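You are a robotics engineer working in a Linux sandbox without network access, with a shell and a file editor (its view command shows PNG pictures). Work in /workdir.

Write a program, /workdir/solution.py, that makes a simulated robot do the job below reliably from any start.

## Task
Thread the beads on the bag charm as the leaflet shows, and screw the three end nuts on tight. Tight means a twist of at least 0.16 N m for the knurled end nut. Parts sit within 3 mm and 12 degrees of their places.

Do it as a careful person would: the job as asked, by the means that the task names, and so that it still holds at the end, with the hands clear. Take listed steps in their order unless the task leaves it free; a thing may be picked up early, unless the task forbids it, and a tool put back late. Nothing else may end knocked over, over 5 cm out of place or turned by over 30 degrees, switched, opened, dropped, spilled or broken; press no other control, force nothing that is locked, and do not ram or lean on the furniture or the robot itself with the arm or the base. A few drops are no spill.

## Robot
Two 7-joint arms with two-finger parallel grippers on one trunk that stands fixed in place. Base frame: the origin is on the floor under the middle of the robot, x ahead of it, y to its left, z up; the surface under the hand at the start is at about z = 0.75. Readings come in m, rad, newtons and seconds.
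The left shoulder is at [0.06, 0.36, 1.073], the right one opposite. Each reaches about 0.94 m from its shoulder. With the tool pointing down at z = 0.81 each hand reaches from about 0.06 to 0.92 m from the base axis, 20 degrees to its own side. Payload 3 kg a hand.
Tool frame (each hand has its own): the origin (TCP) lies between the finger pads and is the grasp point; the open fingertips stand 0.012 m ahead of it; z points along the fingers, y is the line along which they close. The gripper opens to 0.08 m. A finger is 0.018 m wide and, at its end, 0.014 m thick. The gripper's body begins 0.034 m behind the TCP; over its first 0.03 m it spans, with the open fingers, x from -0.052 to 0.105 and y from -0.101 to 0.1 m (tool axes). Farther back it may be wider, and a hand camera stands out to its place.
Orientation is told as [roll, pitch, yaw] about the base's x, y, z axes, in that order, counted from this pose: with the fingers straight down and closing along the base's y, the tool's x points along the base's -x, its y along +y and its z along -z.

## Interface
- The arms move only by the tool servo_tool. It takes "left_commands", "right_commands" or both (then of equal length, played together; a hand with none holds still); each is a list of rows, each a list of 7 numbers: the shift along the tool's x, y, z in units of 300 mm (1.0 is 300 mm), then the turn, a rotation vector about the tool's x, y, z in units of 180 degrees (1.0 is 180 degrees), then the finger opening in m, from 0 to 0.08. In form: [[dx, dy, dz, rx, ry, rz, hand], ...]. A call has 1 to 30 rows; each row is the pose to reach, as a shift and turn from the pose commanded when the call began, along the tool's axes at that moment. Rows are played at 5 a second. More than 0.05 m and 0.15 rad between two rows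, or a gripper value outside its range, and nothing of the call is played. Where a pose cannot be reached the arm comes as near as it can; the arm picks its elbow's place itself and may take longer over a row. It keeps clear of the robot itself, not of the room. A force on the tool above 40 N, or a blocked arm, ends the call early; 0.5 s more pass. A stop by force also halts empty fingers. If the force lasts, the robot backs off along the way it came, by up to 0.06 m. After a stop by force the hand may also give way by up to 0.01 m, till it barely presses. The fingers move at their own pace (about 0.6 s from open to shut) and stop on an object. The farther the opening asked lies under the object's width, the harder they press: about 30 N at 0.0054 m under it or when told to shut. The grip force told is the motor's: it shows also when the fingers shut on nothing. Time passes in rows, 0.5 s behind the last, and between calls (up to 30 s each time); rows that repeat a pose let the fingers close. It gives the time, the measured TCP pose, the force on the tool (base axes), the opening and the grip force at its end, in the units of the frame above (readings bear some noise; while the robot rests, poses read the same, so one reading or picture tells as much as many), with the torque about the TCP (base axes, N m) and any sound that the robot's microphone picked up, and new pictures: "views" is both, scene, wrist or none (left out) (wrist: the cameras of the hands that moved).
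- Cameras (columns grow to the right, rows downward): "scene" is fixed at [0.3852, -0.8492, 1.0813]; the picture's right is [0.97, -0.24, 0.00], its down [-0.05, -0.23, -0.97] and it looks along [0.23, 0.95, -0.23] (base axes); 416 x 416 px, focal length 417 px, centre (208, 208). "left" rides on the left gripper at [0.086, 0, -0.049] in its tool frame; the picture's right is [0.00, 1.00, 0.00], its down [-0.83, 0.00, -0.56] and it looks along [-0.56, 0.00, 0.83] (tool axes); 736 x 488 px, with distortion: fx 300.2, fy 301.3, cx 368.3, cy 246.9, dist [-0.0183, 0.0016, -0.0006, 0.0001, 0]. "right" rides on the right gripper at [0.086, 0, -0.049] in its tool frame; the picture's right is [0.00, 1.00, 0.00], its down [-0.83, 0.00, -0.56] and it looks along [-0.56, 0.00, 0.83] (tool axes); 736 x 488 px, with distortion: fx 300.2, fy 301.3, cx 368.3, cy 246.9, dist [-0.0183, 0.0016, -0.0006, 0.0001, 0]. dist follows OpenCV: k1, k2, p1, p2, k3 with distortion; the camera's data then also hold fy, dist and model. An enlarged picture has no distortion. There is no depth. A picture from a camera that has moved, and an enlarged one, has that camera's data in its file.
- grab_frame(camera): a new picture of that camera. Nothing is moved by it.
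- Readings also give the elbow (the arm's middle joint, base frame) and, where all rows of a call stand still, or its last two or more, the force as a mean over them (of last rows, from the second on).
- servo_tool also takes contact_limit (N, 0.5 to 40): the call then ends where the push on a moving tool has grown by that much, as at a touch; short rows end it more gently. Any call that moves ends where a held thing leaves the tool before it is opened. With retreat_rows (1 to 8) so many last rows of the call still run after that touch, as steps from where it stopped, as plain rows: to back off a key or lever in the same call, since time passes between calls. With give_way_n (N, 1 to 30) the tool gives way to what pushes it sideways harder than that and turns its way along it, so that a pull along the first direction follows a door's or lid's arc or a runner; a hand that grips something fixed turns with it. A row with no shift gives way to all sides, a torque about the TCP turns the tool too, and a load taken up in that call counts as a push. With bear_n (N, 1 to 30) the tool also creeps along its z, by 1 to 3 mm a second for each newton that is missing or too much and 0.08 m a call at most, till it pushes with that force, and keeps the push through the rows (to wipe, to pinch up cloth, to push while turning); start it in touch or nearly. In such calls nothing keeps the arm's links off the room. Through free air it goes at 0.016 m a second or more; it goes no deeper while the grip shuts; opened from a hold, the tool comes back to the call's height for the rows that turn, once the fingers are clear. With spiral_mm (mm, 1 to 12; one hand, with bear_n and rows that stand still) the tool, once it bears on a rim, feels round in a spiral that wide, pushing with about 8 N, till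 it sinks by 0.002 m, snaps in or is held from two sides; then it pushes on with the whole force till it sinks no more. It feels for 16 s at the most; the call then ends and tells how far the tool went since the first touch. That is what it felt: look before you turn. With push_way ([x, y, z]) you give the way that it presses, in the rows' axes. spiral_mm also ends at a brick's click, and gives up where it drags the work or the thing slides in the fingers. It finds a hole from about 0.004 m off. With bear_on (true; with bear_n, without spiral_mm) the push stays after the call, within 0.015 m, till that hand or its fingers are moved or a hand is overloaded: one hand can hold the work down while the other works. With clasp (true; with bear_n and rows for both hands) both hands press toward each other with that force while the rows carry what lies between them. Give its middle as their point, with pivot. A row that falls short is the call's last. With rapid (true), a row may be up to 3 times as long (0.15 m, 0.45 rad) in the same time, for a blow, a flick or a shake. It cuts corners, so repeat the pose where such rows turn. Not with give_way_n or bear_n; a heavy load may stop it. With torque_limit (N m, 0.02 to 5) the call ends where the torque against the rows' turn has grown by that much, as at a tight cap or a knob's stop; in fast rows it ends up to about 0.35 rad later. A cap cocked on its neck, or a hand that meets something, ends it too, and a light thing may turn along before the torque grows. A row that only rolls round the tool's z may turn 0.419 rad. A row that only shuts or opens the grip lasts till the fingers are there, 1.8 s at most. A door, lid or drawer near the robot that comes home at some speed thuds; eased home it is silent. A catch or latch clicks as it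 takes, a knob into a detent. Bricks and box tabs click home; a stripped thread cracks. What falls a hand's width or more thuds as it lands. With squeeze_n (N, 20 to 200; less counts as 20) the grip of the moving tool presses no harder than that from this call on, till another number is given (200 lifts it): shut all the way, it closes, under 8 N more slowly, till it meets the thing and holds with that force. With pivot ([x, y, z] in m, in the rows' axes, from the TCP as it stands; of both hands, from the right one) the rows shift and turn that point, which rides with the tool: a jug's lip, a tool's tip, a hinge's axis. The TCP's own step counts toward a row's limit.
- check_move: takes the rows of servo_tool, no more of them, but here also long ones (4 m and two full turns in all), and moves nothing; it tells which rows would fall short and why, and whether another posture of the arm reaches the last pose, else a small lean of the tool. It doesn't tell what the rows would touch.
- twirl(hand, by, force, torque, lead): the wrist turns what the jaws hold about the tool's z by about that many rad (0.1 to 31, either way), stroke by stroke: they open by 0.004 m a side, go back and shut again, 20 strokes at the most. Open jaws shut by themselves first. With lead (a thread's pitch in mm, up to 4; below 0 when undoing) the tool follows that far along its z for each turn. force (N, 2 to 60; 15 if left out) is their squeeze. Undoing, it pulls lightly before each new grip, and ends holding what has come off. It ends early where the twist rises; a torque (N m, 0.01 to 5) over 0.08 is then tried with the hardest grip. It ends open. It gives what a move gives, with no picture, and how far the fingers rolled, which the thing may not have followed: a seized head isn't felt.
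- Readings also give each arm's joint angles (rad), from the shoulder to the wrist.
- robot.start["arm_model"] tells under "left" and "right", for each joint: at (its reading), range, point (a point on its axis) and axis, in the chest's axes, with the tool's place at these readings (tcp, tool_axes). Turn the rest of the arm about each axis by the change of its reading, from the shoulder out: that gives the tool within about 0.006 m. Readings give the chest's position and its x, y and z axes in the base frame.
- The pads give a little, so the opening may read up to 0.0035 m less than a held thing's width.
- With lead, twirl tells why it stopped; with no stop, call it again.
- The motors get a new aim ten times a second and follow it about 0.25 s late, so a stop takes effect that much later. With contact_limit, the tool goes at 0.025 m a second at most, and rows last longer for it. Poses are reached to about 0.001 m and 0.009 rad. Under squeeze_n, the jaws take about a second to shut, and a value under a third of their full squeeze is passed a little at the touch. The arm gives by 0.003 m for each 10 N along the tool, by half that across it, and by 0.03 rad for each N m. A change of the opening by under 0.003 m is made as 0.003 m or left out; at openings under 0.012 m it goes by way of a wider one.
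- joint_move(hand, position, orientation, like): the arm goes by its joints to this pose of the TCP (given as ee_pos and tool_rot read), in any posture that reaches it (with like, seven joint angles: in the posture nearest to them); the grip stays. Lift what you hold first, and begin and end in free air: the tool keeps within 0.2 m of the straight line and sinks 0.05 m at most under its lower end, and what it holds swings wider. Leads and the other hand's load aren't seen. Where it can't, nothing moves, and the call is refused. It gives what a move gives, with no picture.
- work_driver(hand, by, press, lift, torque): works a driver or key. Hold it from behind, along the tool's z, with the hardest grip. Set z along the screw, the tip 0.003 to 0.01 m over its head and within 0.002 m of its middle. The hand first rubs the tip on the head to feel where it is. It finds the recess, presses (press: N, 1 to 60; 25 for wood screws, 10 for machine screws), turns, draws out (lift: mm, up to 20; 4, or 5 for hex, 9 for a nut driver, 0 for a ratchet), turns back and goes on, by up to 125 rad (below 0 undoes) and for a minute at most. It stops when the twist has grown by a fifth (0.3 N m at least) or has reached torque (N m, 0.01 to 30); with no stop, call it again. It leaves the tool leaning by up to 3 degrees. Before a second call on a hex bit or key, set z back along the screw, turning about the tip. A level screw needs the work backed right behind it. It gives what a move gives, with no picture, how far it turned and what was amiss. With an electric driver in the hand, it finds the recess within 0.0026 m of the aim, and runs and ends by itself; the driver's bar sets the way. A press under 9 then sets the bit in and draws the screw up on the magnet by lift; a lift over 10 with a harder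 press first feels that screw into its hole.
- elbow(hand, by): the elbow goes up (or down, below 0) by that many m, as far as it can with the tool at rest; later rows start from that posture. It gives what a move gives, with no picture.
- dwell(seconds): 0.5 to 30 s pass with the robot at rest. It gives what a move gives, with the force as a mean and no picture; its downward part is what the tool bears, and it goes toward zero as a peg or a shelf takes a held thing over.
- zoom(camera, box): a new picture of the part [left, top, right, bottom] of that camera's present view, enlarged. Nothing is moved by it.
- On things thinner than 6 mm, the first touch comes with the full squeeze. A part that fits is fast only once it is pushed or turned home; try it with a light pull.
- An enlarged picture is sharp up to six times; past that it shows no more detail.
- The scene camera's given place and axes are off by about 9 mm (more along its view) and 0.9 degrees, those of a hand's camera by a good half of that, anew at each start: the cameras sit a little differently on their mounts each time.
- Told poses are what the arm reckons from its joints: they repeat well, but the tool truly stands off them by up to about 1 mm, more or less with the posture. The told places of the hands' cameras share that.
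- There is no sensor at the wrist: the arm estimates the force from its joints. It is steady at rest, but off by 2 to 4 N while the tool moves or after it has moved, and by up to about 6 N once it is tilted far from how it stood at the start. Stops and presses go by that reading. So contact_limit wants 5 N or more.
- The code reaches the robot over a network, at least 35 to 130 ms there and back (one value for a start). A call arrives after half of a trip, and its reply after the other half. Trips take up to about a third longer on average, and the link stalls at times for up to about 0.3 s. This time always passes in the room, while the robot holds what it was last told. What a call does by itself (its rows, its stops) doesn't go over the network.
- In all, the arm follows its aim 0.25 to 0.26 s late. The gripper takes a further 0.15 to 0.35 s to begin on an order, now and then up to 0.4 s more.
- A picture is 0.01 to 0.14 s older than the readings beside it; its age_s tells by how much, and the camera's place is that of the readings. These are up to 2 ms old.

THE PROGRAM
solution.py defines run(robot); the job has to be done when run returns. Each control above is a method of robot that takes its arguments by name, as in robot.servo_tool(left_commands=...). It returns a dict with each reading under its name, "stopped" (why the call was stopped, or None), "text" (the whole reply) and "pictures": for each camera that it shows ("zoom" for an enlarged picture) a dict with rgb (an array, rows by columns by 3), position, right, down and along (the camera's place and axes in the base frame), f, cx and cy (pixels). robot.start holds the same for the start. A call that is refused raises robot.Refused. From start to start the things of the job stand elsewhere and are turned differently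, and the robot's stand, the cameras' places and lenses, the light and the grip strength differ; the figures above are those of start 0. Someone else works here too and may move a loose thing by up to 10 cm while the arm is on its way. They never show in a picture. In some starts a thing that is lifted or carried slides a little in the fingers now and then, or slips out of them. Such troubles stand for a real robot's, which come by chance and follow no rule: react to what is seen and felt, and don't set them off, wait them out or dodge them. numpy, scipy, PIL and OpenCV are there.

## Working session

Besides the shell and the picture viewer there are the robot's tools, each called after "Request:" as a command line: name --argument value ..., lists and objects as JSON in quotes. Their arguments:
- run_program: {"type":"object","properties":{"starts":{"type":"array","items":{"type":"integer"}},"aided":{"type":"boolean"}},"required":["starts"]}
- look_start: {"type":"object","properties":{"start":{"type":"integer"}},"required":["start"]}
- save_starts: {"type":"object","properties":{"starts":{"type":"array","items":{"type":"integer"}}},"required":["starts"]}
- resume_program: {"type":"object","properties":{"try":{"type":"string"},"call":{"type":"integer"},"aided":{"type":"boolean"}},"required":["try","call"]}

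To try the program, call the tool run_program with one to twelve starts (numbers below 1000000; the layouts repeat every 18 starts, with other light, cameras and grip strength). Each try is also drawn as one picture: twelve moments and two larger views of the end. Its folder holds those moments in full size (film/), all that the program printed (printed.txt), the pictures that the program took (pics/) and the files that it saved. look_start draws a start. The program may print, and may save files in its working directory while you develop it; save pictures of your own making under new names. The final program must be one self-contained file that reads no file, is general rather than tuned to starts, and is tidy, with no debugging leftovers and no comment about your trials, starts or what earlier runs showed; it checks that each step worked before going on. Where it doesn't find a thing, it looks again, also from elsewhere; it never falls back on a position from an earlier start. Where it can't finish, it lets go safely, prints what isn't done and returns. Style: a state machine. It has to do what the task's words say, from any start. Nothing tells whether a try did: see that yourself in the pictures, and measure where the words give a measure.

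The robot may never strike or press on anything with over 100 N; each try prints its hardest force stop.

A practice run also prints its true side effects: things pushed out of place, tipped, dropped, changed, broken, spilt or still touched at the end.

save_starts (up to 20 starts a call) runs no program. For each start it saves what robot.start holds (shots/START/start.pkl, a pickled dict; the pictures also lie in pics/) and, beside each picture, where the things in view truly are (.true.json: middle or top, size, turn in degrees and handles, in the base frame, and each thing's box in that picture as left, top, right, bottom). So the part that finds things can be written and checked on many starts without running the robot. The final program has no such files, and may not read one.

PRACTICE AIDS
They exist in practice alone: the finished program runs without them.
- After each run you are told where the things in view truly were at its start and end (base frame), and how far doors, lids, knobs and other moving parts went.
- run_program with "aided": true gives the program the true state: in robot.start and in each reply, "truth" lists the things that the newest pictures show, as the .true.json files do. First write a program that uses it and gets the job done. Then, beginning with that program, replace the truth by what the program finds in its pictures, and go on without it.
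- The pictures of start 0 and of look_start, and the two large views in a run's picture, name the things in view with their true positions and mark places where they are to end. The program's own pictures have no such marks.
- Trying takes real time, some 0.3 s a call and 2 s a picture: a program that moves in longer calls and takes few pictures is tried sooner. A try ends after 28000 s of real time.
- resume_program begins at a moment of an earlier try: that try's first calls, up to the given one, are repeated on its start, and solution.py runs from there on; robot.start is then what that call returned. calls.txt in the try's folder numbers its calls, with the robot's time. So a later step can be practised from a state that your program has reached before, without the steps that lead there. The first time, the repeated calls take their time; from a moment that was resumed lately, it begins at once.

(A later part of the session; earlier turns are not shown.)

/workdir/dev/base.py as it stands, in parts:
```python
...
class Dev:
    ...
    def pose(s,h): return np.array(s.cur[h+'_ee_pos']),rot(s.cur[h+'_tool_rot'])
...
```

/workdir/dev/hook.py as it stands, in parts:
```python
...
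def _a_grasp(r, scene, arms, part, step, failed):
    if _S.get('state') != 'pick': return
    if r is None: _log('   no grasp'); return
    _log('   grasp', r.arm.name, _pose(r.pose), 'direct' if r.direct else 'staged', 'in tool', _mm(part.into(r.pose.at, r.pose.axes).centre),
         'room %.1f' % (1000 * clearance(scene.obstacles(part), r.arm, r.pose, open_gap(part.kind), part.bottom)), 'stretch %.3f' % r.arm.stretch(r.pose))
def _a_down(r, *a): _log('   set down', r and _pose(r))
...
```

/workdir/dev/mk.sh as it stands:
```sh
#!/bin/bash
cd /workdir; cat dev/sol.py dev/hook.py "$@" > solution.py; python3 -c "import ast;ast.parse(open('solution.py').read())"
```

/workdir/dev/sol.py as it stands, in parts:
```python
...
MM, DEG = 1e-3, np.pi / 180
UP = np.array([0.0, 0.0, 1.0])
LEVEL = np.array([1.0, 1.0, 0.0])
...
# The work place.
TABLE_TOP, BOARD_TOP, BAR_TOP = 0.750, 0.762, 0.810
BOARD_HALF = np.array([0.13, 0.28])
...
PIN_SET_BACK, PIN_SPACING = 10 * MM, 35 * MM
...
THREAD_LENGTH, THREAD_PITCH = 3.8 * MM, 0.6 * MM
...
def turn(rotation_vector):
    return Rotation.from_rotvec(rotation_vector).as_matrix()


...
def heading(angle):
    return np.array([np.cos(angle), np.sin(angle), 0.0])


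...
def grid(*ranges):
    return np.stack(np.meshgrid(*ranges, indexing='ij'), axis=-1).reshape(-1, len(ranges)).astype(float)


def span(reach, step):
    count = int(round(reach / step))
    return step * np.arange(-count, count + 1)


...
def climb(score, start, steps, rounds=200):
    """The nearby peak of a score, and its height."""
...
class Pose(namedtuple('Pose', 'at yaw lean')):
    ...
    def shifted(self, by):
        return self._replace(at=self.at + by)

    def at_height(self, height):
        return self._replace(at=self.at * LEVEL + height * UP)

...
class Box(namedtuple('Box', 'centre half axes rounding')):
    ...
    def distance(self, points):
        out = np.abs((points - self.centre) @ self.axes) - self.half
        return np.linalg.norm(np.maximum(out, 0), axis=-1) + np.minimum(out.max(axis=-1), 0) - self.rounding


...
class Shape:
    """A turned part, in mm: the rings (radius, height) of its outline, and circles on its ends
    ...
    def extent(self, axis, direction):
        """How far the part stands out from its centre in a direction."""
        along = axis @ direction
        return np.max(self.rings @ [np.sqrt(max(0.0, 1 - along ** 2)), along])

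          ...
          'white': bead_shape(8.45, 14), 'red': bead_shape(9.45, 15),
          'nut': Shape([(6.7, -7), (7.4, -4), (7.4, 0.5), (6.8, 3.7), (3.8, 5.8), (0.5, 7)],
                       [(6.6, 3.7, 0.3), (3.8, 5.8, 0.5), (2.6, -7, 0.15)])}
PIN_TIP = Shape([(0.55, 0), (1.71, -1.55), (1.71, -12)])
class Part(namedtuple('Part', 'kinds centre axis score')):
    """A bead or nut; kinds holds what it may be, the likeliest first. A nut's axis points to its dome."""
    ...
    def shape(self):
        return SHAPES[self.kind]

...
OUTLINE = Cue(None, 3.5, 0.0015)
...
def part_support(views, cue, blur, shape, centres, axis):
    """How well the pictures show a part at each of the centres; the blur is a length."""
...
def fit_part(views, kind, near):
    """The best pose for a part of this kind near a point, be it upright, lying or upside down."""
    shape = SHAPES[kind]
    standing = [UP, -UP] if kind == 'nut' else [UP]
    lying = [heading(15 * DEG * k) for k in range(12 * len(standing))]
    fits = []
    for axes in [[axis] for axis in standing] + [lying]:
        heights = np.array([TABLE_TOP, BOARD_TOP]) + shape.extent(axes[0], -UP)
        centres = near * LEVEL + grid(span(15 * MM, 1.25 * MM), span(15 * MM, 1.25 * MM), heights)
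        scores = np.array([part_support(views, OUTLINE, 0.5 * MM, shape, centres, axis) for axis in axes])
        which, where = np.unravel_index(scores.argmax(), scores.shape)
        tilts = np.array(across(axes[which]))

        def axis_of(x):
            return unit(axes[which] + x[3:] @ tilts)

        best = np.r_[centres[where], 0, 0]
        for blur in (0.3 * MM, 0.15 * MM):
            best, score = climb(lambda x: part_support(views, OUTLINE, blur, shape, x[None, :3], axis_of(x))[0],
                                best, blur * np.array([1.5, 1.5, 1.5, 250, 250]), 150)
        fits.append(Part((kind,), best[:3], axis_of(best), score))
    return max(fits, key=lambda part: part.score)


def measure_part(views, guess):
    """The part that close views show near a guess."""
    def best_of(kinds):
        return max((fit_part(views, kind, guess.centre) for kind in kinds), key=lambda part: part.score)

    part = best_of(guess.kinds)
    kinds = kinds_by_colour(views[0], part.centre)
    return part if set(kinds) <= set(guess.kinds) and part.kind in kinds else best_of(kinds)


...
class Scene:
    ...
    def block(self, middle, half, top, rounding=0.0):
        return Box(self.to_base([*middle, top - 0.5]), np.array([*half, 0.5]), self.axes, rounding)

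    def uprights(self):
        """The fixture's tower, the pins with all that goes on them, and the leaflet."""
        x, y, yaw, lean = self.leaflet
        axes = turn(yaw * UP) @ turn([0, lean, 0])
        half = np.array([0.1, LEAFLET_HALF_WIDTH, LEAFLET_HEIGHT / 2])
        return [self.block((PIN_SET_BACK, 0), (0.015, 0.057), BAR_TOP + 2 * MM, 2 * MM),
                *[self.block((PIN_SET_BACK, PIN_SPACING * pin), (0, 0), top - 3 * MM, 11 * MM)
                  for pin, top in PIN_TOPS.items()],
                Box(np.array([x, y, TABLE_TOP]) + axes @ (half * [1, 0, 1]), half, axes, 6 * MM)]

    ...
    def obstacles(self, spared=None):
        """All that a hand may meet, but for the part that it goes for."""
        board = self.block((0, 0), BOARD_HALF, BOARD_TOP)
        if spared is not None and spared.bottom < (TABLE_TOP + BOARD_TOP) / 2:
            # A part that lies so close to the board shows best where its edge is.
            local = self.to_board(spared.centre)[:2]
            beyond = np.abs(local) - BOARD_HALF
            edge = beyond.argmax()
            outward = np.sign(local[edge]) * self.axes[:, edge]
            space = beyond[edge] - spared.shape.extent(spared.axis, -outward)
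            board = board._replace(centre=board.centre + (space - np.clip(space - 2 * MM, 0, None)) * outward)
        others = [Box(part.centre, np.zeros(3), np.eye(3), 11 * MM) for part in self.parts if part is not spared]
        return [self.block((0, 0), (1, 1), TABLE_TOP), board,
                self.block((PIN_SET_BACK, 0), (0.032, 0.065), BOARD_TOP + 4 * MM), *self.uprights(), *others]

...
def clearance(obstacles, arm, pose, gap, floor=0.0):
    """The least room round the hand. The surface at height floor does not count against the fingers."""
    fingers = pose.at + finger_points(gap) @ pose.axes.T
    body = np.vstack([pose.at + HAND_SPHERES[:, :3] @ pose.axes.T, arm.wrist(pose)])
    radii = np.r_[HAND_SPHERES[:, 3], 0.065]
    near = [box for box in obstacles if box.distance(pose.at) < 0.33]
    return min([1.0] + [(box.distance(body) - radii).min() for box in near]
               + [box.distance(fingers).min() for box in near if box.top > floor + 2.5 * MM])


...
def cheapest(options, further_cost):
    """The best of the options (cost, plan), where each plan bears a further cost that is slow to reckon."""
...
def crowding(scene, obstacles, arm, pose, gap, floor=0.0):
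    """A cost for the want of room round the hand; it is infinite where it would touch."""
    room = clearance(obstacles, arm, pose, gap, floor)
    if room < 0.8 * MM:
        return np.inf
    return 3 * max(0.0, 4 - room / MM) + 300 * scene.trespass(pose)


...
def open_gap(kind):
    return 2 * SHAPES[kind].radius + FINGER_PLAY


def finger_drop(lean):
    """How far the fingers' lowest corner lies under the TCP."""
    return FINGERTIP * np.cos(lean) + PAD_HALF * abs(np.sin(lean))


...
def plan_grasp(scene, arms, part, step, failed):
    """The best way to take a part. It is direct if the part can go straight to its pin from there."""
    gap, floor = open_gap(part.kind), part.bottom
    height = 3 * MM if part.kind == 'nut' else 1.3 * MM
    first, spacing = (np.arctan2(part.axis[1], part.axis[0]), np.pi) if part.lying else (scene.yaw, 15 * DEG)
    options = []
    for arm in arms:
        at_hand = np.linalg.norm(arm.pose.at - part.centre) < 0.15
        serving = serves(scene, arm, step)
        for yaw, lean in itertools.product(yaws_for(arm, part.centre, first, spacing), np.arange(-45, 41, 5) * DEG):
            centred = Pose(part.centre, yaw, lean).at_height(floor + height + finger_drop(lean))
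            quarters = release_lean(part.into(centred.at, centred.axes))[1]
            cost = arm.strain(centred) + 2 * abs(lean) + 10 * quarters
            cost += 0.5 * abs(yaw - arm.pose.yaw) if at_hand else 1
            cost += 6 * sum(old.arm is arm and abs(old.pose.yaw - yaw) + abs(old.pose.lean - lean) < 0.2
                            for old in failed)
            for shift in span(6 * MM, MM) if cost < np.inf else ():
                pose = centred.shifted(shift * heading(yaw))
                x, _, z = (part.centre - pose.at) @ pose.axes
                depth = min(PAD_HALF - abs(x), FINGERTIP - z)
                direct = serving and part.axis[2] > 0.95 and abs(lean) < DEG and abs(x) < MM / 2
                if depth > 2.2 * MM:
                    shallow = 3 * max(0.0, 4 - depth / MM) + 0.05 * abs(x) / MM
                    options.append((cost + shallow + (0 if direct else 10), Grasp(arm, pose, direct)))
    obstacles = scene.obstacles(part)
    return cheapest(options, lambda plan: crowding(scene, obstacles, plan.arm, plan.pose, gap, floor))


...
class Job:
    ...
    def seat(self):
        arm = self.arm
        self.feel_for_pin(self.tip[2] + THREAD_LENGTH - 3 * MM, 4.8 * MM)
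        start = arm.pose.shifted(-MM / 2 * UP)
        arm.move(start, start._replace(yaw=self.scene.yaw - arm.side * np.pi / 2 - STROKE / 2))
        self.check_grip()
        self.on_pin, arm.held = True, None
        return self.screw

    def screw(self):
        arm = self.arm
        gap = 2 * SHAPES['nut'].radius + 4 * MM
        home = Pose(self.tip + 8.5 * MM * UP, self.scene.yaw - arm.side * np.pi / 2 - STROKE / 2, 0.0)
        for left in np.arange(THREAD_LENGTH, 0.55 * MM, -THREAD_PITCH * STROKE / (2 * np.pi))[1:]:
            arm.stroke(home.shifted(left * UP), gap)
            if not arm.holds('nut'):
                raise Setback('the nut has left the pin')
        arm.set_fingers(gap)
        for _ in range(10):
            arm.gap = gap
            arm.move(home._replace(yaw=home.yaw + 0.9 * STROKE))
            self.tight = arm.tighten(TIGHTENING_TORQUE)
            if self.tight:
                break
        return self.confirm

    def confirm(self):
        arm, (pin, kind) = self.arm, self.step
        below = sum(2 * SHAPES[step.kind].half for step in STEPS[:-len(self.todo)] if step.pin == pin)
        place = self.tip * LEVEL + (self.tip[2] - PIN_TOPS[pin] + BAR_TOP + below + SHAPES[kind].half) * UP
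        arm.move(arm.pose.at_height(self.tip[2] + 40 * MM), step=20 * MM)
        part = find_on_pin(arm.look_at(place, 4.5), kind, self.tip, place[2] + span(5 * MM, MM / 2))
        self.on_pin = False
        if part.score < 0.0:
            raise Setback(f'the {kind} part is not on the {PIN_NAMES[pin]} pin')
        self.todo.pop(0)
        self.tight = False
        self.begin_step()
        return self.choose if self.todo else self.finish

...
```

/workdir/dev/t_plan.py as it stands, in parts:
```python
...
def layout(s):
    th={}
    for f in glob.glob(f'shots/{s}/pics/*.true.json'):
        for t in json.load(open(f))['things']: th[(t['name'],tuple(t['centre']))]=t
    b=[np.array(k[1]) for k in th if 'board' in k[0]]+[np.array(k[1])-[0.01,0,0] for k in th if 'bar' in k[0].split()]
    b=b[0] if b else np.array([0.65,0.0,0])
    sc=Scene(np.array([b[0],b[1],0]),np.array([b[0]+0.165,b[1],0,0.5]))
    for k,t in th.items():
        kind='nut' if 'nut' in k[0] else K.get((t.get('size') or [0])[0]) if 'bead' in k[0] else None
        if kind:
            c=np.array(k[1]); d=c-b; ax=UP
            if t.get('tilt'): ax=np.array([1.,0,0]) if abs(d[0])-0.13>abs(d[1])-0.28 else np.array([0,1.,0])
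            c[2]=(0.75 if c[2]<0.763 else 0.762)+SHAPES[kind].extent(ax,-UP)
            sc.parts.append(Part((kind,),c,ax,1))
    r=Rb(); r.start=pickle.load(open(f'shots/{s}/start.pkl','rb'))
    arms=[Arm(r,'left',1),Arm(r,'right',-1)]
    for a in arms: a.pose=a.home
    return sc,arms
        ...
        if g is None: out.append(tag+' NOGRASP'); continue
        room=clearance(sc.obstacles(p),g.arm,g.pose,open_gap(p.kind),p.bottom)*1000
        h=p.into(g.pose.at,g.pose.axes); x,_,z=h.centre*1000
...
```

```bash
cd /workdir; python3 - <<'E'
s=open('dev/sol.py').read()
old=s[s.index("    standing = [UP, -UP] if kind == 'nut' else [UP]"):s.index("def measure_part")]
new='''    standing = [UP, -UP] if kind == 'nut' else [UP]
    lying = [heading(15 * DEG * k) for k in range(12 * len(standing))]
    fits = []
    for axes in [[axis] for axis in standing] + [lying]:
        heights = np.array([TABLE_TOP, BOARD_TOP]) + shape.extent(axes[0], -UP)
        centres = near * LEVEL + grid(span(15 * MM, 1.25 * MM), span(15 * MM, 1.25 * MM), heights)
        scores = np.array([part_support(views, OUTLINE, 0.5 * MM, shape, centres, axis) for axis in axes])
        which, where = np.unravel_index(scores.argmax(), scores.shape)

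        def axis_of(x):
            return turn(x[3] * UP) @ axes[which]

        best = np.r_[centres[where], 0]
        for blur in (0.3 * MM, 0.15 * MM):
            best, score = climb(lambda x: part_support(views, OUTLINE, blur, shape, x[None, :3], axis_of(x))[0],
                                best, blur * np.array([1.5, 1.5, 1.5, 250]), 150)
        fits.append(Part((kind,), best[:3], axis_of(best), score))
    return max(fits, key=lambda part: part.score)


'''
s=s.replace(old,new)
s=s.replace("TABLE_TOP, BOARD_TOP, BAR_TOP = 0.750, 0.762, 0.810","TABLE_TOP, BOARD_TOP, PLATE_TOP, BAR_TOP = 0.750, 0.762, 0.766, 0.810")
s=s.replace('''    def uprights(self):''','''    def plate(self):
        return self.block((PIN_SET_BACK, 0), (0.032, 0.065), PLATE_TOP)

    def surface(self, part):
        """The height of what a part rests on."""
        if self.plate().distance(part.centre * LEVEL + BOARD_TOP * UP) < 0:
            return PLATE_TOP
        return BOARD_TOP if part.bottom > (TABLE_TOP + BOARD_TOP) / 2 else TABLE_TOP

    def uprights(self):''')
s=s.replace("if spared is not None and spared.bottom < (TABLE_TOP + BOARD_TOP) / 2:","if spared is not None and self.surface(spared) == TABLE_TOP:")
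s=s.replace('''        return [self.block((0, 0), (1, 1), TABLE_TOP), board,
                self.block((PIN_SET_BACK, 0), (0.032, 0.065), BOARD_TOP + 4 * MM), *self.uprights(), *others]''','''        return [self.block((0, 0), (1, 1), TABLE_TOP), board, self.plate(), *self.uprights(), *others]''')
s=s.replace("box.top > floor + 2.5 * MM","box.top > floor + MM")
s=s.replace("    gap, floor = open_gap(part.kind), part.bottom\n","    gap, floor = open_gap(part.kind), scene.surface(part)\n")
s=s.replace("at_height(floor + height + finger_drop(lean))","at_height(part.bottom + height + finger_drop(lean))")
s=s.replace("    return cheapest(options, lambda plan: crowding(scene, obstacles, plan.arm, plan.pose, gap, floor))",
"    sag = (floor - part.bottom) * UP\n    return cheapest(options, lambda plan: crowding(scene, obstacles, plan.arm, plan.pose.shifted(sag), gap, floor))")
s=s.replace("""          'nut': Shape([(6.7, -7), (7.4, -4), (7.4, 0.5), (6.8, 3.7), (3.8, 5.8), (0.5, 7)],
                       [(6.6, 3.7, 0.3), (3.8, 5.8, 0.5), (2.6, -7, 0.15)])}""","""          'nut': Shape([(6.7, -7), (7.4, -4), (7.4, 1), (6.8, 4.3), (3.8, 6.4), (0.5, 7)],
                       [(6.6, 4.3, 0.3), (3.8, 6.4, 0.5), (2.6, -7, 0.15)])}""")
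s=s.replace("3 * MM, 4.8 * MM)","3 * MM, 5.6 * MM)")
s=s.replace("np.arange(THREAD_LENGTH, 0.55 * MM, -THREAD","np.arange(THREAD_LENGTH, 0.1 * MM, -THREAD")
s=s.replace("if part.score < 0.0:","if part.score < -1.0:")
open('dev/sol.py','w').write(s)
h=open('dev/hook.py').read()
h=h.replace("clearance(scene.obstacles(part), r.arm, r.pose, open_gap(part.kind), part.bottom)","clearance(scene.obstacles(part), r.arm, r.pose.shifted((scene.surface(part) - part.bottom) * UP), open_gap(part.kind), scene.surface(part))")
open('dev/hook.py','w').write(h)
t=open('dev/t_plan.py').read().replace("open_gap(p.kind),p.bottom)","open_gap(p.kind),sc.surface(p))").replace("np.array([0.65,0.0,0])","np.array([0.75,0.0,0])")
open('dev/t_plan.py','w').write(t)
E
python3 dev/t_plan.py 14 15 | cut -c1-700; dev/mk.sh
```

```text
14 [0.75 0.  ] 0.3s serve ['r', 'lr', 'l'] g(91,100) l y-135 l-25 x-5.3 z9.0 r6.1 s0.711 >l-25 | t(83,-89) r y0 l10 x4.5 z8.0 r14.0 s0.709 >l10 | wL_(-158,100) l y0 l25 x0.4 z8.0 r16.0 s0.456 >l-45 | g(100,136) l y15 l15 x5.4 z8.5 r4.9 s0.702 >l15 | w_(-39,290) l y-90 l-10 x-5.3 z6.8 r4.0 s0.580 >l-10
15 [0.75 0.  ] 0.4s serve ['r', 'lr', 'l'] g(101,201) l y-45 l10 x4.5 z8.5 r29.7 s0.700 >l10 | t(99,-249) r y45 l0 x0.0 z7.3 r5.2 s0.715 D | g_(139,88) l y-180 l-30 x-6.1 z8.6 r0.9 s0.718 >l-30 | r(89,-208) r y45 l0 x0.0 z5.8 r4.9 s0.712 D | g_(-138,-210) r y0 l0 x-5.0 z7.8 r3.7 s0.490 >l0 | n(-40,47) l y-15 l25 x5.4 z9.1 r6.4 s0.574 >l25
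```

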